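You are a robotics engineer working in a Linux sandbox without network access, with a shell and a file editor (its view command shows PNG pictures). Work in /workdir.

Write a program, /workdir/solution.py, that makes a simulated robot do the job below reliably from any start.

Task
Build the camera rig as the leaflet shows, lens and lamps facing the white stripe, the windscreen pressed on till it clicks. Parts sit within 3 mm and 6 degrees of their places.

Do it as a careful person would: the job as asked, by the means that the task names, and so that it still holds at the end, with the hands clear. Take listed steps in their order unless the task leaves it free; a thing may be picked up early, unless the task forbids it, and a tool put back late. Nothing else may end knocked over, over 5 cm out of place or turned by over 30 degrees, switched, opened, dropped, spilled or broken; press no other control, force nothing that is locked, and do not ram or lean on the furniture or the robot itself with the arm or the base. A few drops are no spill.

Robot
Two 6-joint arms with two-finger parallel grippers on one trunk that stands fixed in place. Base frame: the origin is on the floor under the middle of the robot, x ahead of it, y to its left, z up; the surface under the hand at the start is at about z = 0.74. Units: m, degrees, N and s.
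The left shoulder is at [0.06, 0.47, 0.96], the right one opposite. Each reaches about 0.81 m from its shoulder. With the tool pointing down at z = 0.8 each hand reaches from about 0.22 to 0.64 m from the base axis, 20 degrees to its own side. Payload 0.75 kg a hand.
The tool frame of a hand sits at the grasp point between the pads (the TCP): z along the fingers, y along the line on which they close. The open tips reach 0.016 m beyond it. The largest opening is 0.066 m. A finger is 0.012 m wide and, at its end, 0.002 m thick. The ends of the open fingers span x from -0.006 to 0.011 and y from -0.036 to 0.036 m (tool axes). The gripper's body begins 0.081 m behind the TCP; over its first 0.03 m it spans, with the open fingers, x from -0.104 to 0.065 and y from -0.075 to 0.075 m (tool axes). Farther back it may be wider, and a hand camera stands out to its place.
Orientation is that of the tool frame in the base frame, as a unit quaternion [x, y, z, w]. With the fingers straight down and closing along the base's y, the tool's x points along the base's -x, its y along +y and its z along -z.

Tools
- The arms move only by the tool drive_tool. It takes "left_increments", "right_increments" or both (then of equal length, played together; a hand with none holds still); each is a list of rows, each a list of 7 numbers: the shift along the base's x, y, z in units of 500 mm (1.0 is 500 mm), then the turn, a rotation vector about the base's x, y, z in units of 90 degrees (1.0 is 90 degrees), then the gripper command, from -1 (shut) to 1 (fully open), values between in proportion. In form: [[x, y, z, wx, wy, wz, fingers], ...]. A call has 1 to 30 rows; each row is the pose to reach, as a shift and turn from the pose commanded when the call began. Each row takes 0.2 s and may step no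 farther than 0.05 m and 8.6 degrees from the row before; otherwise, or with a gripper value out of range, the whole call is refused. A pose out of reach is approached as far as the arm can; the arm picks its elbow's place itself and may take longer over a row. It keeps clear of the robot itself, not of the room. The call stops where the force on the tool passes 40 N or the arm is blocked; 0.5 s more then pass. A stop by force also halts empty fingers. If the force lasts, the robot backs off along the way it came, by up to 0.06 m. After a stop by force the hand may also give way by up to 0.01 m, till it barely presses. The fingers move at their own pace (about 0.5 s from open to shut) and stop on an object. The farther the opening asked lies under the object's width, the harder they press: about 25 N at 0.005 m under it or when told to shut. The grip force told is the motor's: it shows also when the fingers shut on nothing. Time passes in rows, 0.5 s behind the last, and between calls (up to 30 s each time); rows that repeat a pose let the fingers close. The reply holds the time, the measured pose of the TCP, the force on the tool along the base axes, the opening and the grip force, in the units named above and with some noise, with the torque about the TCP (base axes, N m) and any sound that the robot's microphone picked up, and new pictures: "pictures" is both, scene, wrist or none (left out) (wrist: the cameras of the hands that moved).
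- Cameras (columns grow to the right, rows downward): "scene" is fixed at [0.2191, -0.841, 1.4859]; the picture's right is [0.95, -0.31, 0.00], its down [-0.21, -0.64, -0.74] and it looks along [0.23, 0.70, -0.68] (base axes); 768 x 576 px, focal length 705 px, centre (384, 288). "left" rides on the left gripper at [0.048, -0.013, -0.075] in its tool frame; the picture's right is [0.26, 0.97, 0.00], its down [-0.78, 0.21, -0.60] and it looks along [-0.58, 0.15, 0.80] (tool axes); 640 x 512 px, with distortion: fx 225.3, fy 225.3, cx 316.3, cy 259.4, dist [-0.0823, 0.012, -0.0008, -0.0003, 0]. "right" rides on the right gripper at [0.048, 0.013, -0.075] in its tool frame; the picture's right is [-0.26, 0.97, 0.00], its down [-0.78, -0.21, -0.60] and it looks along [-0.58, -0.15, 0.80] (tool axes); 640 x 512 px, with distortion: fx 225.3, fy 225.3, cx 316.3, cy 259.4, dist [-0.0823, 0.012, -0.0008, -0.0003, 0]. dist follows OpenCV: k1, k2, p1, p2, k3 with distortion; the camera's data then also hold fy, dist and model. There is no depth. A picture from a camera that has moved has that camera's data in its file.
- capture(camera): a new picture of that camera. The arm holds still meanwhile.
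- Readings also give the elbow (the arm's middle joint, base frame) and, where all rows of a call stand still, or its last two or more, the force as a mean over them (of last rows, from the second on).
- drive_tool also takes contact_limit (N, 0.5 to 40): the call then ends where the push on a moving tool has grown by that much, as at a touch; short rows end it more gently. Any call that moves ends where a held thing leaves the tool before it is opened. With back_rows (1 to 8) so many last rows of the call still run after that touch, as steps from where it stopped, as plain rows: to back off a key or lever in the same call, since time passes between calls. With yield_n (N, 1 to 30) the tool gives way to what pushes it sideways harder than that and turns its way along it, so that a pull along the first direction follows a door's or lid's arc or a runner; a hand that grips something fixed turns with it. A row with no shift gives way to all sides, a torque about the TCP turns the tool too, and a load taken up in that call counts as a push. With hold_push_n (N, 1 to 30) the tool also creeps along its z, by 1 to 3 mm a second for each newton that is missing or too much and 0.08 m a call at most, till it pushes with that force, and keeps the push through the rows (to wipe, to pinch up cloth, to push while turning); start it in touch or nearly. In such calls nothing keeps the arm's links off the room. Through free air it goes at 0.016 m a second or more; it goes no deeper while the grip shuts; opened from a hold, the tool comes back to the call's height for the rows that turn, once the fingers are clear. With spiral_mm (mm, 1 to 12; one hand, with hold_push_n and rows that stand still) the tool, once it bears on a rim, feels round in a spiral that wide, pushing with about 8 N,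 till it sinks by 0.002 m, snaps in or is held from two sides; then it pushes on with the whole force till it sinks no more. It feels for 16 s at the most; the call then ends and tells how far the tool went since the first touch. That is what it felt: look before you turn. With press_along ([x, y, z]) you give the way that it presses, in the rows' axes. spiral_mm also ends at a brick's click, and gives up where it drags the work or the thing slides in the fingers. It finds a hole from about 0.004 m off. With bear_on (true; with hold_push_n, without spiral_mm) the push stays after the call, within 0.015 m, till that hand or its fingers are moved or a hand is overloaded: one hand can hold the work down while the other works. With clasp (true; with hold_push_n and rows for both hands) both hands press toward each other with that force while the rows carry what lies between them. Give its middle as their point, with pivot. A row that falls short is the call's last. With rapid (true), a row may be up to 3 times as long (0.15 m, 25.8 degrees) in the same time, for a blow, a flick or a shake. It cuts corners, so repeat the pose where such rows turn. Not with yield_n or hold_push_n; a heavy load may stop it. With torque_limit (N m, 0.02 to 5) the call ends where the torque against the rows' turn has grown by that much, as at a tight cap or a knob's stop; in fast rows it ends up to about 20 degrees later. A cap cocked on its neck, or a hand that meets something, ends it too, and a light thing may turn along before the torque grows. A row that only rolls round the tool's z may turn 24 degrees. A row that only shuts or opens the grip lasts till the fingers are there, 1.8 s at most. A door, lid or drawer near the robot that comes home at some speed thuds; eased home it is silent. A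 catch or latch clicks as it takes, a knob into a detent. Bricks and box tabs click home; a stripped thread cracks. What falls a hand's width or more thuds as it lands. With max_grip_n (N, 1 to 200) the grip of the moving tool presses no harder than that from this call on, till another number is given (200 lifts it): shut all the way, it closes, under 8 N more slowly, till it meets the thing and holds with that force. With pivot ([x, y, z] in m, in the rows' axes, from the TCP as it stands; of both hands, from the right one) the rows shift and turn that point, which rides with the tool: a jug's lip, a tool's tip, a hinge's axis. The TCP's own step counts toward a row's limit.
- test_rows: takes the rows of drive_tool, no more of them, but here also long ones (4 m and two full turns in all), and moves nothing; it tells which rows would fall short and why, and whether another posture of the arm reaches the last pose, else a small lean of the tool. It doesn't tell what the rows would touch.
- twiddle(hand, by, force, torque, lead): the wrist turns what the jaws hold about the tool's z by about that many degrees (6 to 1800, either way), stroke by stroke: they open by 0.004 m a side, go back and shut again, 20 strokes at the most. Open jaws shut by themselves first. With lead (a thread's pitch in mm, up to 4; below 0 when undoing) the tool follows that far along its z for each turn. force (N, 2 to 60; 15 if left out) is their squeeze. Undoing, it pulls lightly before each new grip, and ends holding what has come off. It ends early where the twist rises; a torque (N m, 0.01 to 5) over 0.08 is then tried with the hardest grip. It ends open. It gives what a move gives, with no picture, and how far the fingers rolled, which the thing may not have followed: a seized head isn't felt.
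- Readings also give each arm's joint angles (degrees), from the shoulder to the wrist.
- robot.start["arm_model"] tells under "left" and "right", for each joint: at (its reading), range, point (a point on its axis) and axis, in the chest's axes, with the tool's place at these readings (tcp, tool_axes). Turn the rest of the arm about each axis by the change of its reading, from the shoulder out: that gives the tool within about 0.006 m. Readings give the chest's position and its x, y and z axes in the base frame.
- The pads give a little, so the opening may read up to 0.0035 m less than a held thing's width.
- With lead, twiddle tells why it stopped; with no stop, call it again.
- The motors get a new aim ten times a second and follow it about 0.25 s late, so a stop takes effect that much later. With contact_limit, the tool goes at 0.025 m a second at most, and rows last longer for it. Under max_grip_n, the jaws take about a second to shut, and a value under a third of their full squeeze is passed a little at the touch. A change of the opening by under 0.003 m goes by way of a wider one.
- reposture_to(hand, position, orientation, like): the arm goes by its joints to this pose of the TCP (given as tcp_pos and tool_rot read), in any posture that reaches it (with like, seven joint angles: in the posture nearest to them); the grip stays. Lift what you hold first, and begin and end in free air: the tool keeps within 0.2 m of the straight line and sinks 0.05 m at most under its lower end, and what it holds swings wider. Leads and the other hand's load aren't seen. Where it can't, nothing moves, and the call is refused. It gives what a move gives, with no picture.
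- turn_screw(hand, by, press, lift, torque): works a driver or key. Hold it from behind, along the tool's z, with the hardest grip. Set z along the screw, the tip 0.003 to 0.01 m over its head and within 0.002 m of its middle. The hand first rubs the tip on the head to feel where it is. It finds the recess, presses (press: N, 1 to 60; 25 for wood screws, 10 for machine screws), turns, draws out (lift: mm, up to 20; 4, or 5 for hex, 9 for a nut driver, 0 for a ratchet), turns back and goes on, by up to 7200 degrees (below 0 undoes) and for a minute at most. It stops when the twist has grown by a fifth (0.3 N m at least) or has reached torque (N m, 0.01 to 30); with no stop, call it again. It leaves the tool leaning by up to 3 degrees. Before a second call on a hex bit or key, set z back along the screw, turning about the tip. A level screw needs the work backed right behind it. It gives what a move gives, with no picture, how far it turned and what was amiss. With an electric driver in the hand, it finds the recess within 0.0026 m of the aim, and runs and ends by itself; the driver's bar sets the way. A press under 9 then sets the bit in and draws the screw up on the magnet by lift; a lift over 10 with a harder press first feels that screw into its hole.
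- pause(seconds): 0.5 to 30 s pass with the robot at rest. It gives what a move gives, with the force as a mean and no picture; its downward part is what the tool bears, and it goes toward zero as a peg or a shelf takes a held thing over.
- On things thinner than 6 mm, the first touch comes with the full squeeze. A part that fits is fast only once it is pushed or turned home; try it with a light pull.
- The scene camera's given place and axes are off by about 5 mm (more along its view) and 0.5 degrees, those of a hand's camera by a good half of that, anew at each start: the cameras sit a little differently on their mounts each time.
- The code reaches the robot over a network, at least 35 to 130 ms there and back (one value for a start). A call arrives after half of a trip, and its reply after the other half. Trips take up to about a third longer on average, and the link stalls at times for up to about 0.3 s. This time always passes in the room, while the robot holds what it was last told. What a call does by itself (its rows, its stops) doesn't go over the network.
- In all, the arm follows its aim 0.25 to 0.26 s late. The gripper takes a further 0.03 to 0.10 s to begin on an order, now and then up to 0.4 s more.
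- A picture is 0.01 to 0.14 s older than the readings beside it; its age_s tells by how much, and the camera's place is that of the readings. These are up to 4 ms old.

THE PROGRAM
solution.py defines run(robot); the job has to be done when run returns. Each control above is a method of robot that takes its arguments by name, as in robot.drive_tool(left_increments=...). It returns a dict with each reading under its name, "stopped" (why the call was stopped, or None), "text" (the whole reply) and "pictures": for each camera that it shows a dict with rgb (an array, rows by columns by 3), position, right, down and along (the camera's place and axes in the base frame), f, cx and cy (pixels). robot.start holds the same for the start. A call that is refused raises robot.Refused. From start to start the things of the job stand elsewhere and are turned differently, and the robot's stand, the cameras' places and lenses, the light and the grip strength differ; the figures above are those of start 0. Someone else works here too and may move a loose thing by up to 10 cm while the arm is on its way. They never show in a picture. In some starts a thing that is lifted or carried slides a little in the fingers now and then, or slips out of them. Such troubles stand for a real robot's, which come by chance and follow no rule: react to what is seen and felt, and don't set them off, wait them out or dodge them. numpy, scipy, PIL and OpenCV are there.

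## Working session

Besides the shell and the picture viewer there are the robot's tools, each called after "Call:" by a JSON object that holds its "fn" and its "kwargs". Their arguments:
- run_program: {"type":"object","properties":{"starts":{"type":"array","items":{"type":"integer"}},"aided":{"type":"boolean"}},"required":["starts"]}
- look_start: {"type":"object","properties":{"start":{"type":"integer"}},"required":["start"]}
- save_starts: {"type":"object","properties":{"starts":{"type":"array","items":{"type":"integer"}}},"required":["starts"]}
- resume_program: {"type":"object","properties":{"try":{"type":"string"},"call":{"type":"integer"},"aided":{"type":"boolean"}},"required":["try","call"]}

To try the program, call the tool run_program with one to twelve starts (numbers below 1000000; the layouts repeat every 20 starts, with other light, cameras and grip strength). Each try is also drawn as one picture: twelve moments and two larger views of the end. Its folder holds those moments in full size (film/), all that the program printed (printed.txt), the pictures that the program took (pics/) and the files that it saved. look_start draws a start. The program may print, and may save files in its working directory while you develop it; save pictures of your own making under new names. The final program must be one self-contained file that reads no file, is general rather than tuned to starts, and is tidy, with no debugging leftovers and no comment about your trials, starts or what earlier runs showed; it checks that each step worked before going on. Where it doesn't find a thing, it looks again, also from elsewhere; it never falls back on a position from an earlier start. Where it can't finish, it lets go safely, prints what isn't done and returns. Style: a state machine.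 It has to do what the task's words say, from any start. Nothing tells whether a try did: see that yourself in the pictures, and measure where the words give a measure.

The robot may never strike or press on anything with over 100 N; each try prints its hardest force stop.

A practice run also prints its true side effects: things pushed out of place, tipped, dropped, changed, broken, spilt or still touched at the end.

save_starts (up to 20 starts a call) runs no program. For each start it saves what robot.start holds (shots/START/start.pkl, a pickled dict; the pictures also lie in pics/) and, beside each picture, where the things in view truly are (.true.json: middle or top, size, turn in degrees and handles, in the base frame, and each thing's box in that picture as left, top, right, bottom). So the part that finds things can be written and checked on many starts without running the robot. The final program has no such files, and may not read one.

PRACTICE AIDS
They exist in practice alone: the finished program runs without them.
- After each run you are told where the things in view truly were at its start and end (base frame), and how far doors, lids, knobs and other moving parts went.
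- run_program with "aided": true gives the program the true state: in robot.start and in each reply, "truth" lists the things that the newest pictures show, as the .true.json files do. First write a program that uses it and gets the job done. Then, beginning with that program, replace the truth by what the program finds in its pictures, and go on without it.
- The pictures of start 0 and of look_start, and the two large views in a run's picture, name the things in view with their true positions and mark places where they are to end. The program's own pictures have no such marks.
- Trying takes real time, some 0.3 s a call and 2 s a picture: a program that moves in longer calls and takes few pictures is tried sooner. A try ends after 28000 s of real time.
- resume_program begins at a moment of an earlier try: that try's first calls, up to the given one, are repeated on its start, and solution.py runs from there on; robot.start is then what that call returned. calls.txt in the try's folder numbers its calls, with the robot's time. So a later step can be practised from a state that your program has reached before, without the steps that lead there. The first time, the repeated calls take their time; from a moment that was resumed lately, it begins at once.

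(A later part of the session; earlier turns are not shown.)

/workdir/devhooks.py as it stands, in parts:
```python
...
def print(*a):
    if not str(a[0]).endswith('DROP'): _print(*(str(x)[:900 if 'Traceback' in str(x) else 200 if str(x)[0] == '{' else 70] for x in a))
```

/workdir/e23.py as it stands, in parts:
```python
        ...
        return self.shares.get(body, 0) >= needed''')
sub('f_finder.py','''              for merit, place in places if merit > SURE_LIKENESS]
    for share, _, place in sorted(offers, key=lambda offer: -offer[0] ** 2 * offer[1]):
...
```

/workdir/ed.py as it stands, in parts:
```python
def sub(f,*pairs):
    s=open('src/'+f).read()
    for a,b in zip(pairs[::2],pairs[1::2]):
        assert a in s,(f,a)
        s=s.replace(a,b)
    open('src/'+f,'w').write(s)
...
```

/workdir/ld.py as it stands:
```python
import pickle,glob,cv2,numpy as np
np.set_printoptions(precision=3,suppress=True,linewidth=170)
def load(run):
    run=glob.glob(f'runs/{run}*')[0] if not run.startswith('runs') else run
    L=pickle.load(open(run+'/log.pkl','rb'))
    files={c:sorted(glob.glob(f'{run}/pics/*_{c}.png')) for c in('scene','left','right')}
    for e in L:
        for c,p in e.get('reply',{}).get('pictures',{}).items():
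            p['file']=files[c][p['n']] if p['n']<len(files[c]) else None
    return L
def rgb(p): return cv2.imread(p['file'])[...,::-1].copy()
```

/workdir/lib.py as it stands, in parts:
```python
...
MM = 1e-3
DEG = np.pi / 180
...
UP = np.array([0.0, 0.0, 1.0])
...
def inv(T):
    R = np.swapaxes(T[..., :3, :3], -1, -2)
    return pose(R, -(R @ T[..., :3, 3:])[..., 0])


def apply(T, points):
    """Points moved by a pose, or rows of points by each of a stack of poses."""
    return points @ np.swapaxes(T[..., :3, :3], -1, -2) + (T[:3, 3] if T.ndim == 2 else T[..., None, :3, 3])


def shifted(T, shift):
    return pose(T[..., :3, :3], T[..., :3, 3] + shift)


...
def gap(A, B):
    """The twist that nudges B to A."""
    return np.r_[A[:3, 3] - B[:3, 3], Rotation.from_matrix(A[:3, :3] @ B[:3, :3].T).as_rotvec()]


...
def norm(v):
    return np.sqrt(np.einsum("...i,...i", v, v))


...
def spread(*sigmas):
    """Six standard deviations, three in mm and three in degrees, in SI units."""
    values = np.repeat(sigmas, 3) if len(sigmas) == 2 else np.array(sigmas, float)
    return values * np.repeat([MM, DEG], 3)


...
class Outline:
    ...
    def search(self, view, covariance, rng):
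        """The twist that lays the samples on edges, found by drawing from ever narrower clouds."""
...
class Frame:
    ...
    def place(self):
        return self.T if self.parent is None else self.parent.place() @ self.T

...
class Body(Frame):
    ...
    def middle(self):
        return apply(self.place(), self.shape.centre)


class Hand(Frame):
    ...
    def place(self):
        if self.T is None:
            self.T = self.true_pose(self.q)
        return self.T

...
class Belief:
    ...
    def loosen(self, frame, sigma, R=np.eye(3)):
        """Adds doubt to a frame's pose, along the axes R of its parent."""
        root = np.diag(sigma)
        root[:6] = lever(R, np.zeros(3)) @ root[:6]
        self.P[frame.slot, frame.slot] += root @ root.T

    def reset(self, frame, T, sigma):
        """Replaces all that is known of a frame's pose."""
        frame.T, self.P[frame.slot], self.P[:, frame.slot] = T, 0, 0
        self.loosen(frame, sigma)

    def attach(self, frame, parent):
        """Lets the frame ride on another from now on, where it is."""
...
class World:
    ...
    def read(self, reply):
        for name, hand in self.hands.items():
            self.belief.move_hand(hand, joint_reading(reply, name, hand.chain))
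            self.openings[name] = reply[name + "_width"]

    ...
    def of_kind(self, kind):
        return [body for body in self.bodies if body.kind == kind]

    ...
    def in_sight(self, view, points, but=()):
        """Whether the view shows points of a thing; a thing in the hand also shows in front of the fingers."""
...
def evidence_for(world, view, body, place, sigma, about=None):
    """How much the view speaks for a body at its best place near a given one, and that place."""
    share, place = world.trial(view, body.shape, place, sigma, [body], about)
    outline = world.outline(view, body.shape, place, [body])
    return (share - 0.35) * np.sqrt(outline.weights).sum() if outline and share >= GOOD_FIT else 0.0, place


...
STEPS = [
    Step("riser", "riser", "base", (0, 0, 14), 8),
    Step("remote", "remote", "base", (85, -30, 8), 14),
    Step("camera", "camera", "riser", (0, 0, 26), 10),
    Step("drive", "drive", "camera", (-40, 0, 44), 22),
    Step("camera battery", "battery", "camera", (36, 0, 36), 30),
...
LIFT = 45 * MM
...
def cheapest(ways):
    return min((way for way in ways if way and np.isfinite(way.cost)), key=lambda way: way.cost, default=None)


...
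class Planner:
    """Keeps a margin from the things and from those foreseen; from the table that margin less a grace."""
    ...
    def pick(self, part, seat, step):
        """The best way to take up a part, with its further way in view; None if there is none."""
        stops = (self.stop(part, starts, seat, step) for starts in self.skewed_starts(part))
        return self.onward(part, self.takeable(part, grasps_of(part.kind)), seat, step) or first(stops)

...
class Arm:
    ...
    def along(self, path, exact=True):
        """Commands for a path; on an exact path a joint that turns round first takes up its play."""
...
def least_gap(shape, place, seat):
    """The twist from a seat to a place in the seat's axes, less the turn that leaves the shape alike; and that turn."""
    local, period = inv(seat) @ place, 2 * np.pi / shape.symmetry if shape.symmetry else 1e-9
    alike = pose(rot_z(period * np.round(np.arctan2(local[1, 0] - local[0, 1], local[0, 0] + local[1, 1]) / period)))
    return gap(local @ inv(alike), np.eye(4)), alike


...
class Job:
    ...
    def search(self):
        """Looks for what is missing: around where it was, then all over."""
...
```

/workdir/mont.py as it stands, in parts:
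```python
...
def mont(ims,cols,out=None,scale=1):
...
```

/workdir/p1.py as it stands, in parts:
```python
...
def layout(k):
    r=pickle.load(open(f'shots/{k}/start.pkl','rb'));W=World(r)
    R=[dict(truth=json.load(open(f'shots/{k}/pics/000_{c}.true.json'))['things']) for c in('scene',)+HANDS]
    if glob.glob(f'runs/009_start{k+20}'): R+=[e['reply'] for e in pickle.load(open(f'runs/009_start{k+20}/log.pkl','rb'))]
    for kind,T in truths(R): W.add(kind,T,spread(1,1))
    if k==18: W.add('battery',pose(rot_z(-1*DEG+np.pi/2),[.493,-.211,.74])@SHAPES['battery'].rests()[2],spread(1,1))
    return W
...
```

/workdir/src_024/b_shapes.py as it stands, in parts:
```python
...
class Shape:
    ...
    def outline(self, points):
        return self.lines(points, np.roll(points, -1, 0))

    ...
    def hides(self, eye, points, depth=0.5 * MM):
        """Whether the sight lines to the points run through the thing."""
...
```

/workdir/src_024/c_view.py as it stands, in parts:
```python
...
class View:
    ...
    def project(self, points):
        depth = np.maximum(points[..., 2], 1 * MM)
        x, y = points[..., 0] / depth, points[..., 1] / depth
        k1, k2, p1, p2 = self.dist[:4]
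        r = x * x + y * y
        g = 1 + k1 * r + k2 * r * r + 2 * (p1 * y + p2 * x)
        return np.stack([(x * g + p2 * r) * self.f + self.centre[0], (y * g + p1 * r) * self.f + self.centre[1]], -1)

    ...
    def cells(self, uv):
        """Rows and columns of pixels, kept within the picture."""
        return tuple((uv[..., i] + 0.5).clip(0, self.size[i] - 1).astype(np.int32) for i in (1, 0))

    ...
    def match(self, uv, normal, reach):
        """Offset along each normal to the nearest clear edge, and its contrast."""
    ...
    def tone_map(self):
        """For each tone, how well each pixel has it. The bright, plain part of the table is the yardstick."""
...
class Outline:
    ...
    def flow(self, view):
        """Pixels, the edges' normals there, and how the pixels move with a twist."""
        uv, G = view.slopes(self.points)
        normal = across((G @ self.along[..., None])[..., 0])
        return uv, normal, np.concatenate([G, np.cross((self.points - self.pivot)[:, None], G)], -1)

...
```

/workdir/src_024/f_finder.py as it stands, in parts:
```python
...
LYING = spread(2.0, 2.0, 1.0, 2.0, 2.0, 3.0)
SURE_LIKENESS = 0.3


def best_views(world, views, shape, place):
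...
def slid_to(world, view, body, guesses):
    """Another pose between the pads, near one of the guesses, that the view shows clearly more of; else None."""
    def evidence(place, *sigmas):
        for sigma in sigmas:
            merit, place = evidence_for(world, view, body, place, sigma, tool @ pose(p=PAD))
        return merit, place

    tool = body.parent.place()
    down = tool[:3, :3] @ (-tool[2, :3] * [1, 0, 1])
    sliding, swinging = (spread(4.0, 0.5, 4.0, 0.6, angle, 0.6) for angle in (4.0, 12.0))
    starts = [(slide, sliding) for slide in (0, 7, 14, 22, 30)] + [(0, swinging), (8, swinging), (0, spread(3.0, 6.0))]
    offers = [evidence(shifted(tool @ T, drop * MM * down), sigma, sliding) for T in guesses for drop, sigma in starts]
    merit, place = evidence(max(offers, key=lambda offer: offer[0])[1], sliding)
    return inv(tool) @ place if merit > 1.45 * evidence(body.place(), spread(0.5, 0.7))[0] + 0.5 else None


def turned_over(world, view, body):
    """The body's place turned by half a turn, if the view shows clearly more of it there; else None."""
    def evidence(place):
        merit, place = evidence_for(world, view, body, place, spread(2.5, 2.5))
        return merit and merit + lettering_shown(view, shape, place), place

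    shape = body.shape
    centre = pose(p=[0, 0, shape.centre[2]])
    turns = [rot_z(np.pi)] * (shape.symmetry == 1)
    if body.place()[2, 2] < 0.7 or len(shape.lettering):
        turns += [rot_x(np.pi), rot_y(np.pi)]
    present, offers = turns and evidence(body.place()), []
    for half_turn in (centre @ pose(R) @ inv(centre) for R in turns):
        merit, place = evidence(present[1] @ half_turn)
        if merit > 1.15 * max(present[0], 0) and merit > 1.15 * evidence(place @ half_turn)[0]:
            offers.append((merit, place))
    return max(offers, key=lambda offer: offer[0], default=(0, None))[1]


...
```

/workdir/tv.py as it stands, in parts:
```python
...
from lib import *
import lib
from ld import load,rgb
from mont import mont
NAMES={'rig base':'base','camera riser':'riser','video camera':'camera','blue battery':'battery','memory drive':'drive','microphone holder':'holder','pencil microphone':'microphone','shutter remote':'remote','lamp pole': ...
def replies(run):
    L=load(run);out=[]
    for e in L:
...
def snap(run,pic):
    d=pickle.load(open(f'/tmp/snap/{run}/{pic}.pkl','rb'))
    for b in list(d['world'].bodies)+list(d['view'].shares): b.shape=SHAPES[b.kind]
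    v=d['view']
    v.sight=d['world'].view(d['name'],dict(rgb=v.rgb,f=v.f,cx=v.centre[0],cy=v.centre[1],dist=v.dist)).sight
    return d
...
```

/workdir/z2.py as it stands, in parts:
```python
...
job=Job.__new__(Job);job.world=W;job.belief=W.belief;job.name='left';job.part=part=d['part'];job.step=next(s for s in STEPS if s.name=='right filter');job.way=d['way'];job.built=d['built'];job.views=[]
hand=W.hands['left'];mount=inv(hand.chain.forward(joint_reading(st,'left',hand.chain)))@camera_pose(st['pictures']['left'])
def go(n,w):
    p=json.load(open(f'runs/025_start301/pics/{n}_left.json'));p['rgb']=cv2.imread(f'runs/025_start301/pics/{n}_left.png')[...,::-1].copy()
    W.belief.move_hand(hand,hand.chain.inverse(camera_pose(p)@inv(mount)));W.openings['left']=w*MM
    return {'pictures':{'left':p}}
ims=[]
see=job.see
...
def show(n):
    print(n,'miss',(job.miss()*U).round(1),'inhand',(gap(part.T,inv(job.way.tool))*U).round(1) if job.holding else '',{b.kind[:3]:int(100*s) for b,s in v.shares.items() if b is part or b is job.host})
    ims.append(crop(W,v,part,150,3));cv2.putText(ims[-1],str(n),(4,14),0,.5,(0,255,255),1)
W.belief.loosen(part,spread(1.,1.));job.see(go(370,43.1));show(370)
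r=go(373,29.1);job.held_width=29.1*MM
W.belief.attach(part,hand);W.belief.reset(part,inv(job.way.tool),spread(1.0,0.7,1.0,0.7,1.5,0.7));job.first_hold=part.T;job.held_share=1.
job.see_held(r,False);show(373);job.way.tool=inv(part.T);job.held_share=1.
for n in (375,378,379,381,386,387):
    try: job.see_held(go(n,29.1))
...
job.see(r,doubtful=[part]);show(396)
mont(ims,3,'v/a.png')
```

View /workdir/v/a.png

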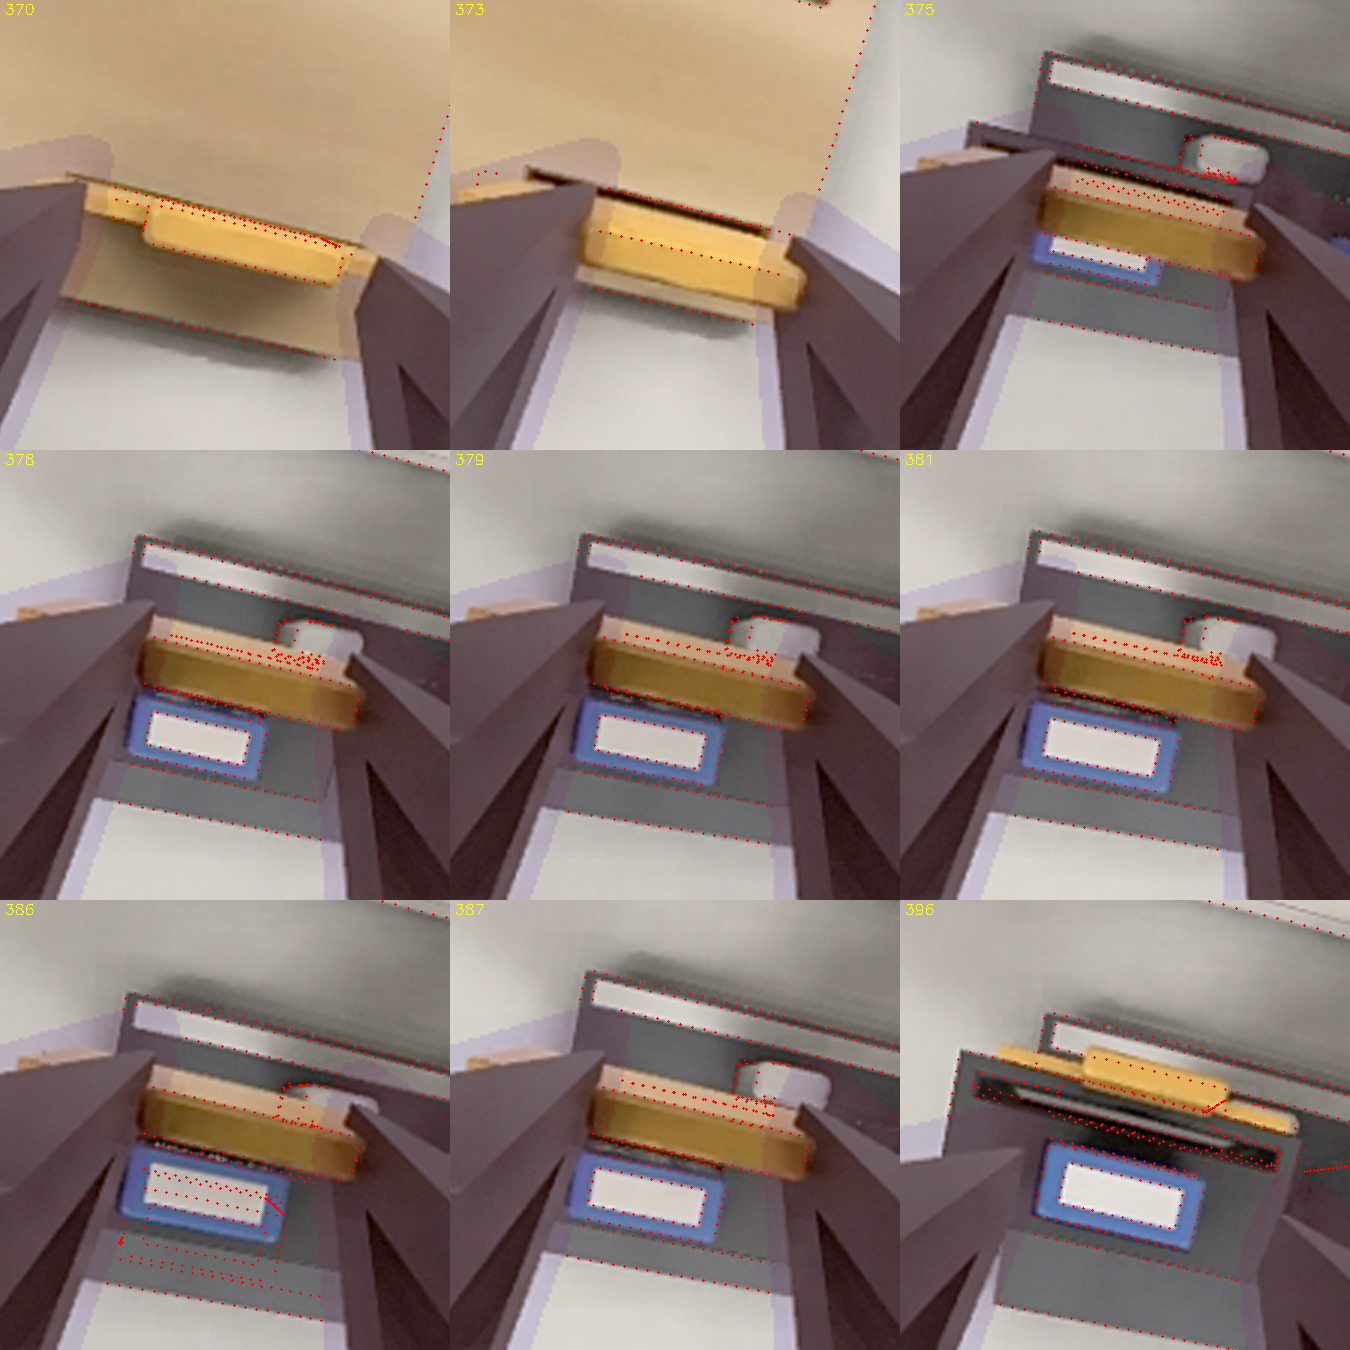

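```bash
cd /workdir && export OMP_NUM_THREADS=1 OPENBLAS_NUM_THREADS=1 && python - <<'E'
s=open('z2.py').read()
s=s.replace("W.belief.loosen(part,spread(1.,1.));job.see(go(370,43.1));show(370)","W.belief.loosen(hand,np.r_[spread(2.,.7),np.zeros(24)]);W.belief.loosen(part,spread(2.,2.,.3,1,1,3));job.see(go(369,43.1),doubtful=[part],calibrate=True);show(369);job.see(go(370,43.1));show(370);P0=part.place()")
s=s.replace("W.belief.attach(part,hand);W.belief.reset(part,inv(job.way.tool),spread","print('planned',(gap(inv(shifted(hand.place(),-LIFT*UP))@P0,inv(job.way.tool))*U).round(1));W.belief.attach(part,hand);W.belief.reset(part,inv(job.way.tool),spread")
s=s.replace("for n in (375,378,379,381,386,387):","""import lib
slid=lib.slid_to
def slid2(w,v,b,g):
    print('  before slid_to',(gap(b.T,inv(job.way.tool))*U).round(1),round(v.shares[b],2));T=slid(w,v,b,g);print('  slid_to',T is not None and (gap(T,inv(job.way.tool))*U).round(1));return T
lib.slid_to=slid2
for n in (375,378,379,381,386,387):""")
s=s.replace("mont(ims,3,'v/a.png')","""T=inv(v.camera.place())@part.place();sh=part.shape
some=np.flatnonzero(~sh.hides(inv(T)[:3,3],sh.spots,1.2*MM));print(len(sh.spots),len(some),W.in_sight(v,apply(part.place(),sh.spots[some]),[part]).sum(),len(W.outline(v,sh,part.place(),[part]).points))
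mont(ims[:4]+ims[-2:],3,'v/a.png')""")
open('z2.py','w').write(s)
E
python z2.py; sed -n 1,175p src/b_shapes.py
```

```text
369 miss [276.1 113.7 -96.7  -1.9   0.2  -4.1] inhand  {'fil': 90}
370 miss [276.  113.7 -96.8  -2.    0.1  -4. ] inhand  {'fil': 78}
planned [-0.5 -3.   0.2  0.5 -0.1  0.1]
373 miss [279.  114.  -54.   -1.9  -0.2  -4.1] inhand [-0.6  0.4  2.6  0.2  0.1  0.1] {'fil': 72}
  before slid_to [-0.   0.  -0.4  0.1  0.5  0.1] 0.69
  slid_to False
375 miss [-2.6  1.7 76.  -4.3 -1.  -0.9] inhand [-0.2  0.1 -0.1  0.   0.5  0. ] {'lam': 81, 'fil': 68}
378 miss [-1.  -8.  70.1 -6.6 -0.4 -0.5] inhand [-0.2  0.1 -0.1  0.   0.6 -0.1] {'lam': 92, 'fil': 69}
379 miss [-1.7 -7.3 58.  -7.1 -0.4 -1.9] inhand [-0.3  0.2 -0.  -0.   0.6 -0. ] {'lam': 90, 'fil': 71}
381 miss [-1.6 -7.6 50.6 -7.1 -0.4 -1.5] inhand [-0.3  0.2  0.1 -0.   0.6 -0. ] {'lam': 86, 'fil': 73}
386 miss [ -0.1 -14.1  42.1  -7.2   0.5  -0.8] inhand [-0.3  0.2  0.1 -0.   0.6 -0. ] {'lam': 28, 'fil': 70}
387 miss [-1.9 -7.5 49.7 -5.7 -0.5 -1. ] inhand [-0.3  0.1  0.2 -0.4  0.7 -0.2] {'lam': 91, 'fil': 70}
396 miss [ 0.3 -0.3  0.1 -0.3  0.5 -0.6] inhand  {'lam': 77, 'fil': 66}
122 52 32 82


# ---------------------------------------------------------------- models of the things (mm)

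GRAZING = 0.2       # a face seen at a flatter angle mirrors what lies behind it


def rect(width, depth, z, x=0.0, y=0.0):
    return np.array([[x + i * width / 2, y + j * depth / 2, z] for i, j in ((-1, -1), (1, -1), (1, 1), (-1, 1))])


def ring(radius, z, x=0.0, y=0.0, corners=20):
    angles = np.arange(corners) * 2 * np.pi / corners
    return np.c_[x + radius * np.cos(angles), y + radius * np.sin(angles), np.full(corners, z)]


def upright(points):
    """A flat outline stood up to face along y."""
    return points[:, [0, 2, 1]]


def box_corners(box):
    return np.array(list(itertools.product(*box.T)))


def evenly(weights, count):
    """So many indices, spread in proportion to the weights."""
    return np.searchsorted(np.cumsum(weights), (np.arange(count) + 0.5) / count * weights.sum())


class Shape:
    """A thing made of convex solids and pockets. Its foot is at z = 0 and its front faces -y."""

    def __init__(self, symmetry=1):
        self.symmetry = symmetry        # turns about z that leave it the same; 0 for a round thing
        self.edges = np.zeros((0, 2, 3))
        self.ridges, self.facings = np.zeros((0, 4, 3)), np.zeros((0, 2, 3))    # edges between two faces
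        self.solids, self.tubes, self.boxes, self.decals = [], [], [], []
        self.spots, self.tones = np.zeros((0, 3)), np.zeros(0, int)
        self.lettering = np.zeros((0, 3))       # points just under printed letters
        self.templates = {}

    def lines(self, starts, ends):
        self.edges = np.r_[self.edges, np.stack([starts, ends], 1) * MM]
        return self

    def outline(self, points):
        return self.lines(points, np.roll(points, -1, 0))

    def ridge(self, core, faces, rounding):
        """An edge between two faces, rounded about a core line."""
        self.ridges = np.r_[self.ridges, [np.r_[core, np.multiply(faces, rounding)] * MM]]
        self.facings = np.r_[self.facings, [faces]]

    def solid(self, points, sign=1):
        self.solids.append((np.unique(ConvexHull(points * MM).equations.round(7), axis=0), sign))
        if sign > 0:
            self.boxes.append(np.array([points.min(0), points.max(0)]) * MM)
        return self

    def spot(self, points, tone):
        self.spots = np.r_[self.spots, np.reshape(points, (-1, 3)) * MM]
        self.tones = np.r_[self.tones, np.full(len(self.spots) - len(self.tones), TONES.index(tone))]
        return self

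    def patch(self, corners, tone, margin=0.0):
        """Colour samples on a quadrilateral; they replace those that lay there."""
        if margin:
            inside = ((self.spots > (corners.min(0) - margin) * MM) & (self.spots < (corners.max(0) + margin) * MM))
            self.spots, self.tones = self.spots[~inside.all(1)], self.tones[~inside.all(1)]
        if tone:
            sides = corners[[1, 3]] - corners[0]
            a, b = ((np.arange(n) + 0.5) / n for n in np.ceil(np.sqrt(norm(sides)) / 1.8).astype(int))
            self.spot(corners[0] + a[:, None, None] * sides[0] + b[:, None] * sides[1], tone)
        return self

    def decal(self, corners, tone, steepness=0.0):
        """A patch on a top face; its edges count where the sight line is at least so steep."""
        self.decals.append((np.stack([corners, np.roll(corners, -1, 0)], 1) * MM, steepness))
        return self.patch(corners, tone, 2.5)

    def box(self, width, depth, z0, z1, tone, rounding=0.0, x=0.0, y=0.0):
        """A box whose edges are rounded with a radius."""
        low, high = rect(width, depth, z0, x, y), rect(width, depth, z1, x, y)
        for face in [low, high] + [np.array([low[i], low[i - 1], high[i - 1], high[i]]) for i in range(4)]:
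            self.patch(face, tone)
        middle, half = (low[0] + high[2]) / 2, (high[2] - low[0]) / 2
        self.solid(middle + box_corners(np.outer([-1, 1], half - 0.3 * rounding)))
        self.boxes[-1] = np.array([low[0], high[2]]) * MM
        for axis, *signs in itertools.product(range(3), (-1, 1), (-1, 1)):
            along, *faces = np.roll(np.eye(3), -axis, 0) * np.c_[[1, *signs]]
            self.ridge(middle + (np.outer([-1, 1], along) + sum(faces)) * (half - rounding), faces, rounding)
        return self

    def pocket(self, width, depth, floor, top, x=0.0, y=0.0, chamfer=1.0, tone=None):
        throat = rect(width, depth, top - chamfer, x, y)
        mouth = rect(width + 2 * chamfer, depth + 2 * chamfer, top, x, y)
        self.solid(np.r_[rect(width, depth, floor, x, y), throat], -1).outline(throat)
        if chamfer:
            self.solid(np.r_[throat, mouth], -1).outline(mouth)
        return self.patch(mouth, tone, 1.0)

    def tube(self, low, high, tone, roundings=(0, 0)):
        """A cylinder or cone between two rings, whose ends may be rounded."""
        ends, hull = [], []
        for rim, other, rounding in zip((low, high), (high, low), roundings):
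            outward, radial = unit(rim.mean(0) - other.mean(0)), unit(rim - rim.mean(0))
            core = rim - rounding * (outward + radial)
            for i in range(len(rim)):
                self.ridge(core[[i - 1, i]], [unit(radial[i - 1] + radial[i]), outward], rounding)
            ends.append(((rim.mean(0) - rounding * outward) * MM, norm(rim[0] - rim.mean(0)) * MM))
            hull += [core + rounding * outward, core + rounding * radial]
            self.spot((rim[::5] + rim.mean(0)) / 2, tone)
        self.tubes.append(ends)
        return self.spot([low[::2] * t + high[::2] * (1 - t) for t in (0.25, 0.5, 0.75)], tone).solid(np.vstack(hull))

    @property
    def bounds(self):
        boxes = np.array(self.boxes)
        return boxes[:, 0].min(0), boxes[:, 1].max(0)

    @property
    def centre(self):
        return np.mean(self.bounds, 0)

    @property
    def radius(self):
        low, high = self.bounds
        return norm(high - low) / 2

    def edges_from(self, eye):
        """The edges as seen from the eye, and how well each is placed; on round surfaces they shift with the view."""
        facing = (self.facings * unit(eye - self.ridges[:, :2].mean(1, keepdims=True))).sum(2)
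        crease = (facing > 0).all(1, keepdims=True)
        out = (unit(np.where(crease, 1, np.abs(facing[:, ::-1])))[..., None] * self.ridges[:, 2:]).sum(1)
        edges = [self.ridges[:, :2] + out[:, None], self.edges]
        edges += [rim for rim, steepness in self.decals if unit(eye - rim.mean((0, 1)))[2] > steepness]
        for (a, radius_a), (b, radius_b) in self.tubes:
            axis = unit(b - a)
            radial = (eye - a) - axis * ((eye - a) @ axis)
            cosine = min(radius_a / max(norm(radial), 1e-9), 0.99)
            for side in (1, -1):
                n = unit(radial) * cosine + side * np.cross(axis, unit(radial)) * np.sqrt(1 - cosine ** 2)
                edges.append([[a + n * radius_a, b + n * radius_b]])
        edges = np.concatenate(edges)
        trust = (facing.max(1) / GRAZING).clip(0, 1) ** 2 / (1 + crease[:, 0] * (norm(out) / MM) ** 2)
        return edges, np.r_[trust, np.ones(len(edges) - len(trust))]

    def hides(self, eye, points, depth=0.5 * MM):
        """Whether the sight lines to the points run through the thing."""
        rays, through = points - eye, np.zeros(len(points))
        for planes, sign in self.solids:
            slope = rays @ planes[:, :3].T
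            slope[np.abs(slope) < 1e-12] = 1e-12
            t = -(planes[:, :3] @ eye + planes[:, 3]) / slope
            enter, leave = np.where(slope < 0, t, 0).max(1), np.where(slope > 0, t, 1).min(1)
            through += sign * (leave.clip(None, 1) - enter.clip(0)).clip(0)
        return through * norm(rays) > depth

    def rests(self):
        """The ways it can lie on a flat surface, with its middle over the origin; upright comes first."""
        sides = [rot_z(k * np.pi / 2) for k in range(4 // (self.symmetry or 4))]
        turns = [np.eye(3), *(rot_x(np.pi / 2) @ side for side in sides), rot_x(np.pi)]
        corners = box_corners(np.array(self.bounds) * [[1, 1, 0], [1, 1, 1]])
        return [pose(R, -np.r_[(R @ self.boxes[0].mean(0))[:2], (corners @ R[2]).min()]) for R in turns]

    def template(self, heading, height):
        """A fixed number of edge samples and colour spots, as seen from a direction (in steps of 15 degrees)."""
        if (heading, height) not in self.templates:
            direction = rot_z(heading * 15 * DEG) @ rot_y(-height * 15 * DEG) @ [1, 0, 0]
            distance = 0.3 + 2 * self.radius
            eye = self.centre + distance * direction
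            points, along, weights = self.edge_samples(eye, self.radius / distance / 10)
            some = evenly(np.sqrt(weights), 60)
            shown = ~self.hides(eye, self.spots, 1.2 * MM) + 1e-9
```

View /workdir/v/a.png

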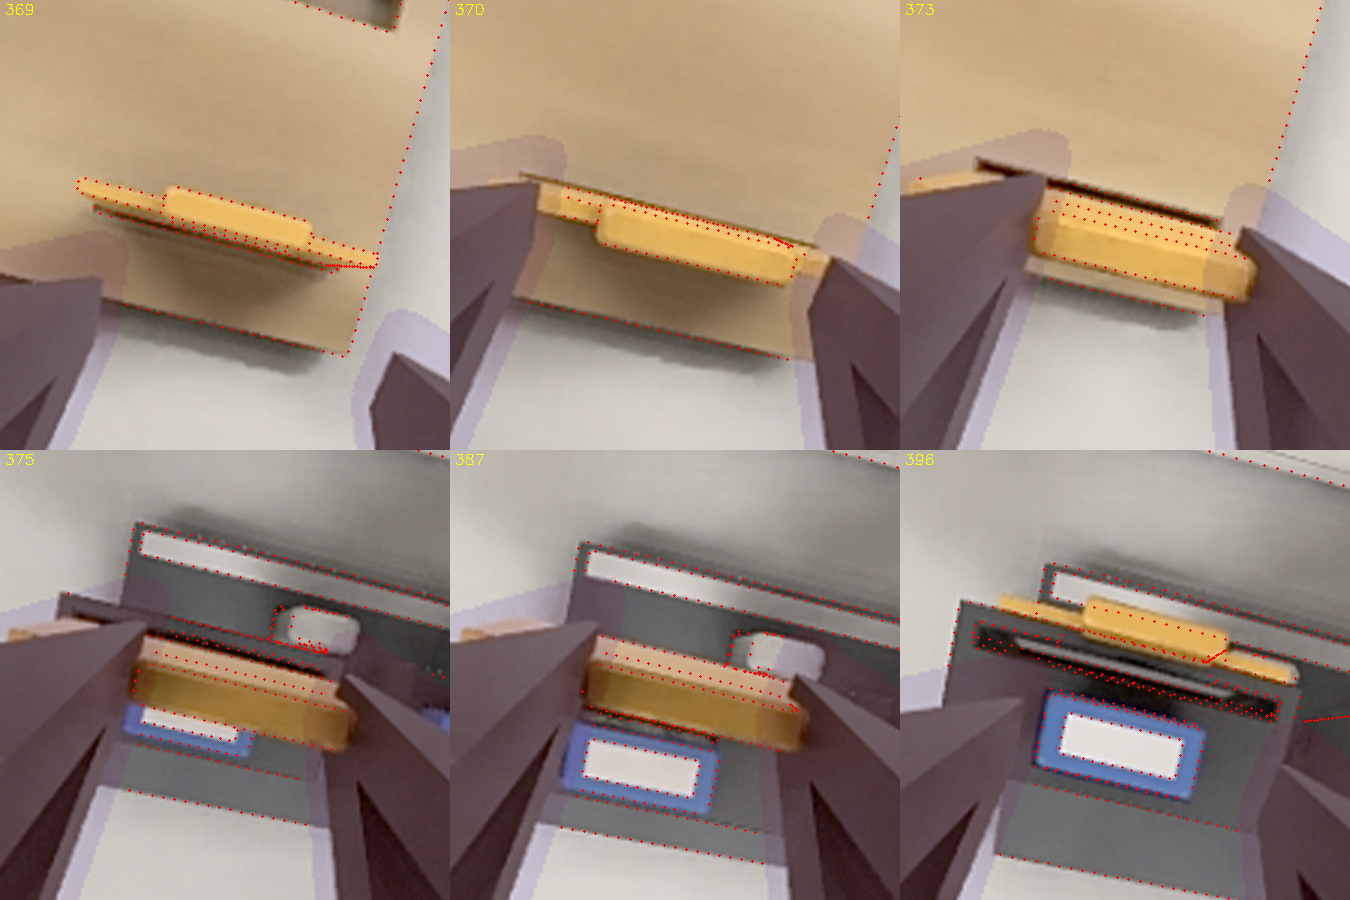

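```bash
cd /workdir && export OMP_NUM_THREADS=1 OPENBLAS_NUM_THREADS=1 && sed -n 175,200p src/b_shapes.py; grep -n -A14 "^TONE_RANGES" src/b_shapes.py src/c_view.py | cut -d- -f3- ; python - <<'E'
s=open('/workdir/z2.py').read()
s=s.replace("    show(n)\n","""    show(n)
    if n==375:
        o=W.outline(v,part.shape,part.place(),[part]);P=apply(inv(part.place())@v.camera.place(),o.points)*1e3
        eye=(inv(part.place())@v.camera.place())[:3,3];print('eye',eye*1e3)
        import collections
        uv,nn,_=o.flow(v);off,con=v.match(uv,nn,2)
        G=collections.defaultdict(list)
        for p,a,w,of,c in zip(P,o.along@(inv(part.place())@v.camera.place())[:3,:3].T,o.weights,off,con):
            k=np.abs(a).argmax();G[('xyz'[k],)+tuple(np.delete(p,k).round(0))].append((w,of,c))
        for k,x in G.items(): print('   ',k[0],np.array(k[1:]),len(x),np.mean(x,0).round(2))
""")
s=s.replace("mont(ims[:4]","""sp=some[W.in_sight(v,apply(part.place(),sh.spots[some]),[part])];tm=v.tone_map()[sh.tones[0]]
for k in (1,3,5): print(k,cv2.dilate(tm,np.ones((k,k)))[v.cells(v.project(apply(T,sh.spots[sp])))].mean()/255)
mont(ims[:4]""")
exec(s)
E
```

```text
            shown = ~self.hides(eye, self.spots, 1.2 * MM) + 1e-9
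            spots = evenly(shown / np.sqrt(np.bincount(self.tones, shown)[self.tones]), 24)
            self.templates[heading, height] = np.r_[points[some], self.spots[spots]], along[some], self.tones[spots]
        return self.templates[heading, height]

    def edge_samples(self, eye, spacing):
        """Visible points on the edges, an angle `spacing` apart, with the edges' directions and weights."""
        edges, trust = self.edges_from(eye)
        along = edges[:, 1] - edges[:, 0]
        counts = np.ceil(norm(along) / norm(edges.mean(1) - eye) / spacing).astype(int).clip(1, 70) * (trust > 0)
        which = np.repeat(np.arange(len(edges)), counts)
        t = (np.arange(len(which)) - np.repeat(np.cumsum(counts) - counts, counts) + 0.5) / counts[which]
        points, along = edges[which, 0] + along[which] * t[:, None], unit(along)[which]
        keep = ~self.hides(eye, points) & (norm(np.cross(along, unit(points - eye))) > 0.2)
        return points[keep], along[keep], (trust / (1 + counts / 6))[which[keep]]


# Colours against the table's, as ranges of three logarithms: brightness, red over blue, green over both.
TONE_RANGES = {
    "dark": ((-9, -0.7), (-0.22, 0.15), (-0.08, 0.08)), "grey": ((-1.3, -0.2), (-0.2, -0.025), (-0.05, 0.05)),
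    "white": ((-0.45, 9), (-0.2, 0.12), (-0.06, 0.06)), "pale": ((-0.8, 9), (-0.15, 0.55), (-0.06, 0.1)),
    "red": ((-9, 0), (0.15, 9), (-9, -0.11)), "blue": ((-9, 0), (-9, -0.22), (-0.3, 0.02)),
    "green": ((-9, 0), (-0.6, 0.2), (0.18, 9)), "amber": ((-9, 0.3), (0.75, 9), (0.06, 9)),
    "orange": ((-9, 0), (0.75, 9), (-0.05, 9)), "wood": ((-1.3, 0.1), (0.25, 0.75), (0, 0.13)),
    "glass": ((-1.25, 0), (0.08, 0.55), (0, 0.2))}
TONES = tuple(TONE_RANGES)
src/b_shapes.py:193:TONE_RANGES = {
    "dark": ((-9, -0.7), (-0.22, 0.15), (-0.08, 0.08)), "grey": ((-1.3, -0.2), (-0.2, -0.025), (-0.05, 0.05)),
    "white": ((-0.45, 9), (-0.2, 0.12), (-0.06, 0.06)), "pale": ((-0.8, 9), (-0.15, 0.55), (-0.06, 0.1)),
    "red": ((-9, 0), (0.15, 9), (-9, -0.11)), "blue": ((-9, 0), (-9, -0.22), (-0.3, 0.02)),
    "green": ((-9, 0), (-0.6, 0.2), (0.18, 9)), "amber": ((-9, 0.3), (0.75, 9), (0.06, 9)),
    "orange": ((-9, 0), (0.75, 9), (-0.05, 9)), "wood": ((-1.3, 0.1), (0.25, 0.75), (0, 0.13)),
    "glass": ((-1.25, 0), (0.08, 0.55), (0, 0.2))}
TONES = tuple(TONE_RANGES)
BRIGHT_TONES = [TONES.index(tone) for tone in ("red", "blue", "green", "amber", "orange")]


def rack(side):
    shape = Shape().box(170, 130, 0, 18, "wood")
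    shape.pocket(19, 19, 6, 18, 50 * side, 40, 0).pocket(70, 5, 6, 18, -40 * side, 40, 0)
    if side > 0:
369 miss [276.1 113.7 -96.7  -1.9   0.2  -4.1] inhand  {'fil': 90}
370 miss [276.  113.7 -96.8  -2.    0.1  -4. ] inhand  {'fil': 78}
planned [-0.5 -3.   0.2  0.5 -0.1  0.1]
373 miss [279.  114.  -54.   -1.9  -0.2  -4.1] inhand [-0.6  0.4  2.6  0.2  0.1  0.1] {'fil': 72}
  before slid_to [-0.   0.  -0.4  0.1  0.5  0.1] 0.69
  slid_to False
375 miss [-2.6  1.7 76.  -4.3 -1.  -0.9] inhand [-0.2  0.1 -0.1  0.   0.5  0. ] {'lam': 81, 'fil': 68}
eye [ 12.656 -12.143 159.764]
    x [-1. -0.] 19 [ 0.02  0.02 59.66]
    x [-3. 55.] 18 [ 0.06 -1.85 15.4 ]
    x [-3. 70.] 20 [ 0.12  1.31 20.76]
    x [ 3. 69.] 20 [ 0.23 -0.18 24.41]
    y [15. 69.] 3 [ 0.67 -0.18 12.01]
378 miss [-1.  -8.  70.1 -6.6 -0.4 -0.5] inhand [-0.2  0.1 -0.1  0.   0.6 -0.1] {'lam': 92, 'fil': 69}
379 miss [-1.7 -7.3 58.  -7.1 -0.4 -1.9] inhand [-0.3  0.2 -0.  -0.   0.6 -0. ] {'lam': 90, 'fil': 71}
381 miss [-1.6 -7.6 50.6 -7.1 -0.4 -1.5] inhand [-0.3  0.2  0.1 -0.   0.6 -0. ] {'lam': 86, 'fil': 73}
386 miss [ -0.1 -14.1  42.1  -7.2   0.5  -0.8] inhand [-0.3  0.2  0.1 -0.   0.6 -0. ] {'lam': 28, 'fil': 70}
387 miss [-1.9 -7.5 49.7 -5.7 -0.5 -1. ] inhand [-0.3  0.1  0.2 -0.4  0.7 -0.2] {'lam': 91, 'fil': 70}
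396 miss [ 0.3 -0.3  0.1 -0.3  0.5 -0.6] inhand  {'lam': 77, 'fil': 66}
122 52 32 82
1 0.15625
3 0.25
5 0.3042892156862745
```

```bash
cd /workdir && export OMP_NUM_THREADS=1 OPENBLAS_NUM_THREADS=1 && python - <<'E' | tail -22
s=open('/workdir/z2.py').read()
s=s.replace("mont(ims[:4]+ims[-2:],3,'v/a.png')","""sp=some[W.in_sight(v,apply(part.place(),sh.spots[some]),[part])];tm=v.tone_map()[sh.tones[0]]
val=tm[v.cells(v.project(apply(T,sh.spots[sp])))];print(np.c_[sh.spots[sp]*1e3,val][val>0].round(0));print((inv(T)[:3,3]*1e3).round())
for sg in (spread(3.,4.),spread(6.,4.),spread(6.,6.),spread(.5,.7)):
    m,pl=evidence_for(W,v,part,part.place(),sg);m2,pl=evidence_for(W,v,part,pl,spread(1.5,1.5));print(round(m,1),round(m2,1),(least_gap(sh,pl,job.seat)[0]*U).round(1))
""")
exec(s)
E
cat p1.py | head -40; grep -h -B1 "check -> CHOOSE" runs/02[1-4]*/trace.txt | grep -o "fil[0-9]*" | sort | uniq -c | tr '\n' ' '
```

```text
planned [-0.5 -3.   0.2  0.5 -0.1  0.1]
373 miss [279.  114.  -54.   -1.9  -0.2  -4.1] inhand [-0.6  0.4  2.6  0.2  0.1  0.1] {'fil': 72}
  before slid_to [-0.   0.  -0.4  0.1  0.5  0.1] 0.69
  slid_to False
375 miss [-2.6  1.7 76.  -4.3 -1.  -0.9] inhand [-0.2  0.1 -0.1  0.   0.5  0. ] {'lam': 81, 'fil': 68}
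378 miss [-1.  -8.  70.1 -6.6 -0.4 -0.5] inhand [-0.2  0.1 -0.1  0.   0.6 -0.1] {'lam': 92, 'fil': 69}
379 miss [-1.7 -7.3 58.  -7.1 -0.4 -1.9] inhand [-0.3  0.2 -0.  -0.   0.6 -0. ] {'lam': 90, 'fil': 71}
381 miss [-1.6 -7.6 50.6 -7.1 -0.4 -1.5] inhand [-0.3  0.2  0.1 -0.   0.6 -0. ] {'lam': 86, 'fil': 73}
386 miss [ -0.1 -14.1  42.1  -7.2   0.5  -0.8] inhand [-0.3  0.2  0.1 -0.   0.6 -0. ] {'lam': 28, 'fil': 70}
387 miss [-1.9 -7.5 49.7 -5.7 -0.5 -1. ] inhand [-0.3  0.1  0.2 -0.4  0.7 -0.2] {'lam': 91, 'fil': 70}
396 miss [ 0.3 -0.3  0.1 -0.3  0.5 -0.6] inhand  {'lam': 77, 'fil': 66}
122 52 32 82
[[  4.  -2.  70. 255.]
 [ 11.  -3.  67. 255.]
 [  4.  -3.  67. 255.]
 [ -4.  -3.  67. 255.]
 [-11.  -3.  67. 255.]]
[  6.  17. 206.]
18.9 18.7 [-3.2 -8.   2.4 -1.3  2.3 -0.2]
19.4 19.7 [-4.5 -8.2 -3.3 -0.6  1.8 -0.3]
19.3 19.4 [-4.8 -8.2 -3.5 -0.6  2.1 -0.3]
8.6 8.2 [ 0.3 -0.1 -0.2 -0.8  0.4 -1. ]
from tv import *
import sys
def layout(k):
    r=pickle.load(open(f'shots/{k}/start.pkl','rb'));W=World(r)
    R=[dict(truth=json.load(open(f'shots/{k}/pics/000_{c}.true.json'))['things']) for c in('scene',)+HANDS]
    if glob.glob(f'runs/009_start{k+20}'): R+=[e['reply'] for e in pickle.load(open(f'runs/009_start{k+20}/log.pkl','rb'))]
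    for kind,T in truths(R): W.add(kind,T,spread(1,1))
    if k==18: W.add('battery',pose(rot_z(-1*DEG+np.pi/2),[.493,-.211,.74])@SHAPES['battery'].rests()[2],spread(1,1))
    return W
if __name__=='__main__':
  for k in map(int,sys.argv[1:]):
    W=layout(k);P=Planner(W);placed={'base':W.of_kind('base')[0]};out=[];t=time.process_time()
    for st in STEPS:
        if st.host not in placed: continue
        parts=[b for b in W.of_kind(st.kind) if b not in placed.values()]
        if not parts: out.append('-');continue
        seat=placed[st.host].place()@pose(p=np.array(st.foot)*MM);txt=st.kind[:3]+':'
        for n in range(3):
            ways=[(P.pick(p,seat,st),p) for p in parts];ways=[w for w in ways if w[0]]
            if not ways: txt+='NONE';parts[0].T=seat;placed[st.name]=parts[0];break
            w,p=min(ways,key=lambda w:w[0].cost);lean=np.arccos(-(w.target@w.tool)[2,2])/DEG
            txt+='%s%.0f/%.1f'%(w.hand[0].upper(),lean,w.cost)
            p.T=w.target;parts=[p]
            if w.seats: p.T=seat;placed[st.name]=p;break
            txt+='>'
        out.append(txt)
    print(k,'%.0fs'%(time.process_time()-t),*out,flush=True)
      1 fil31       2 fil66       1 fil72       2 fil73       3 fil76       1 fil77       3 fil78       3 fil79       4 fil80       6 fil81       2 fil82       7 fil83       8 fil84       6 fil85       3 fil86       8 fil87       9 fil88       7 fil89       6 fil90       6 fil91       3 fil92       3 fil93 
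```

```bash
cd /workdir && export OMP_NUM_THREADS=1 OPENBLAS_NUM_THREADS=1 && cat > e24.py <<'E'
from ed import *
sub('f_finder.py','''def turned_over(world, view, body):
''','''def strayed_to(world, view, body):
    """Another place near the body's that the view shows clearly more of; else None."""
    offers = [evidence_for(world, view, body, body.place(), spread(reach, 4.0)) for reach in (3.0, 6.0)]
    merit, place = evidence_for(world, view, body, max(offers, key=lambda offer: offer[0])[1], spread(1.5, 1.5))
    return place if merit > CLEARLY * evidence_for(world, view, body, body.place(), spread(0.5, 0.7))[0] + 0.5 else None


def turned_over(world, view, body):
''','''if merit > 1.45 * evidence(body.place()''','''if merit > CLEARLY * evidence(body.place()''',
'''SURE_LIKENESS = 0.3
''','''SURE_LIKENESS = 0.3
CLEARLY = 1.45          # the ratio of evidence at which a picture overrules where a part should be
''')
E
python e24.py; ls /tmp/snap | tr '\n' ' '; cat > z3.py <<'E'
"""z3.py RUNS : strayed_to on the recorded check views"""
from tv import *
import sys,re
n=0;R=[]
for run in sys.argv[1:]:
    lines=open(glob.glob(f'runs/{run}*/trace.txt')[0]).read().split('\n');want=False
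    for l in lines:
        if 'press_home -> CHECK' in l: want=True
        m=re.search(r'see (\S+) seat',l)
        if m and want:
            want=False
            try: d=snap(run,m[1])
            except Exception as e: continue
            W,v,b=d['world'],d['view'],d['part'];n+=1
            offers=[evidence_for(W,v,b,b.place(),spread(r,4.)) for r in (3.,6.)]
            me,pl=evidence_for(W,v,b,max(offers,key=lambda o:o[0])[1],spread(1.5,1.5));m0=evidence_for(W,v,b,b.place(),spread(.5,.7))[0]
            R.append(((me-.5)/max(m0,.01),run,m[1],b.kind,round(v.shares.get(b,0),2),round(m0,1),(gap(pl,b.place())*U).round(0)))
print(n)
for r in sorted(R,key=lambda r:-r[0])[:14]: print('%.2f'%r[0],*r[1:])
E
timeout 500 python z3.py $(ls /tmp/snap | grep -E "^02")
```

```text
016_start45 016_start46 016_start48 016_start53 016_start59 018_start121 018_start122 018_start125 018_start133 019_start142 019_start143 019_start144 019_start145 019_start146 019_start148 019_start149 019_start150 019_start151 019_start153 019_start155 019_start157 020_start161 021_start203 021_start204 021_start205 021_start207 023_start241 023_start243 023_start247 023_start253 026_start301 104
1.21 020_start161 l80 filter 0.56 6.0 [ 2. -2.  1. -2. -3.  1.]
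1.16 021_start205 l58 pole 0.76 14.1 [-5. -2.  5. -1.  1. -0.]
1.11 023_start253 l38 drive 0.86 11.0 [-2.  1.  1.  0.  3. -1.]
1.11 023_start247 l31 drive 0.74 9.2 [-2. -0.  1. -2.  2. -1.]
1.11 023_start247 l58 pole 0.9 19.2 [ 1.  0.  2.  0. -2. -0.]
1.08 021_start203 r37 drive 0.74 8.4 [-0.  1.  0.  2.  1. -2.]
1.08 023_start241 l58 pole 0.75 11.7 [-4. -1.  6.  0. -0.  1.]
1.06 020_start161 l140 pole 0.83 13.7 [ 5.  1. -1.  0. -1. -1.]
1.05 023_start253 l12 riser 0.82 39.6 [ 0. -2. -1. -1. -0. -0.]
1.05 023_start243 r12 riser 0.78 36.1 [-0. -1.  1. -0.  0. -2.]
1.05 023_start247 l38 battery 0.83 21.7 [-2.  4.  3.  2.  2.  0.]
1.04 026_start301 r50 lamp 0.79 77.6 [-0. -0.  0.  0.  0.  0.]
1.03 023_start243 r33 drive 0.77 9.6 [-1. -4.  3. -2. -0. -0.]
1.03 026_start301 r17 drive 0.83 10.6 [-4.  1.  4. -0.  1.  0.]
```

```bash
cd /workdir && export OMP_NUM_THREADS=1 OPENBLAS_NUM_THREADS=1 && cat > z4.py <<'E'
"""z4.py layouts : ways whose camera looks along the part, and the choice with a higher cost"""
from p1 import *
old=Planner.at_seat;MORE=[0]
def slant(W,name,tools):
    eye=(tools@W.cameras[name].T)[...,:3,3];return np.arctan2(norm(eye[...,:2]),eye[...,2])/DEG,np.arctan2(abs(eye[...,1]),eye[...,2])/DEG
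def new(self,name,part,seat,grasps,step):
    s,sy=slant(self.world,name,grasps.tools);more=(1-s/15).clip(0)
    if part.kind=='filter': more=(1-sy/12).clip(0)*(grasps.widths>.02)
    return old(self,name,part,seat,grasps,step)+MORE[0]*more[:,None]
Planner.at_seat=new
def txt(W,w): return '%s w%.0f lean%.0f slant%.0f/%.0f c%.1f%s'%(w.hand[0],w.width*1e3,np.arccos(-(w.target@w.tool)[2,2])/DEG,*slant(W,w.hand,w.tool),w.cost,'' if w.seats else ' STOP')
for k in map(int,sys.argv[1:]):
    W=layout(k);P=Planner(W);placed={'base':W.of_kind('base')[0]}
    for st in STEPS:
        if st.host not in placed: continue
        parts=[b for b in W.of_kind(st.kind) if b not in placed.values()]
        if not parts: continue
        seat=placed[st.host].place()@st.seat;p=min(parts,key=lambda b:norm(b.middle()-seat[:3,3]))
        if st.kind=='filter':
            MORE[0]=0;ways=[(P.pick(p,seat,st),p) for p in parts];ways=[w for w in ways if w[0]]
            if ways:
                w,p=min(ways,key=lambda w:w[0].cost);out=txt(W,w)
                if slant(W,w.hand,w.tool)[1]<12:
                    MORE[0]=6;out+='  ==>  '+txt(W,cheapest(P.pick(q,seat,st) for q in parts))
                print(k,st.name,out,flush=True)
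        p.T=seat;placed[st.name]=p
E
timeout 560 python z4.py $(seq 0 19)
```

```text
0 left filter l w30 lean30 slant35/35 c2.2
0 right filter r w30 lean10 slant24/23 c0.9
1 left filter r w30 lean20 slant29/29 c1.9
1 right filter l w30 lean20 slant7/5 c2.9  ==>  l w30 lean20 slant29/29 c2.9
2 left filter l w30 lean30 slant35/35 c1.8
2 right filter r w30 lean10 slant24/23 c0.9
3 left filter l w30 lean10 slant23/22 c1.3
3 right filter r w30 lean10 slant23/22 c1.0
4 left filter l w30 lean10 slant23/23 c0.9
4 right filter r w30 lean10 slant23/23 c0.9
5 left filter r w30 lean10 slant24/23 c1.2
5 right filter l w30 lean0 slant18/17 c1.4
6 left filter l w30 lean10 slant23/23 c0.9
6 right filter r w30 lean10 slant23/22 c1.3
7 left filter l w30 lean10 slant24/23 c1.0
7 right filter r w30 lean10 slant23/23 c1.1
8 left filter l w30 lean10 slant23/23 c1.0
8 right filter r w30 lean40 slant42/42 c2.9
9 left filter l w30 lean10 slant23/23 c0.9
9 right filter r w30 lean10 slant23/22 c0.9
10 left filter l w30 lean10 slant23/23 c0.8
10 right filter r w30 lean40 slant42/41 c2.5
11 left filter l w30 lean10 slant23/23 c0.9
11 right filter r w30 lean10 slant23/23 c0.9
12 left filter l w30 lean20 slant29/29 c1.5
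12 right filter r w30 lean20 slant30/29 c1.6
13 left filter r w30 lean10 slant24/23 c1.9
13 right filter l w30 lean10 slant24/23 c1.3
14 left filter l w30 lean10 slant23/23 c1.0
14 right filter r w30 lean10 slant23/23 c0.9
15 left filter l w30 lean10 slant23/23 c0.9
15 right filter r w30 lean20 slant29/29 c1.3
16 left filter l w30 lean30 slant35/35 c3.0
16 right filter r w30 lean10 slant23/23 c0.9
17 left filter l w30 lean10 slant23/23 c1.0
17 right filter r w30 lean10 slant23/23 c0.9
18 left filter l w30 lean10 slant23/23 c0.9
18 right filter r w30 lean10 slant23/23 c0.9
19 left filter l w30 lean10 slant23/23 c1.2
19 right filter r w30 lean10 slant23/23 c1.2
```

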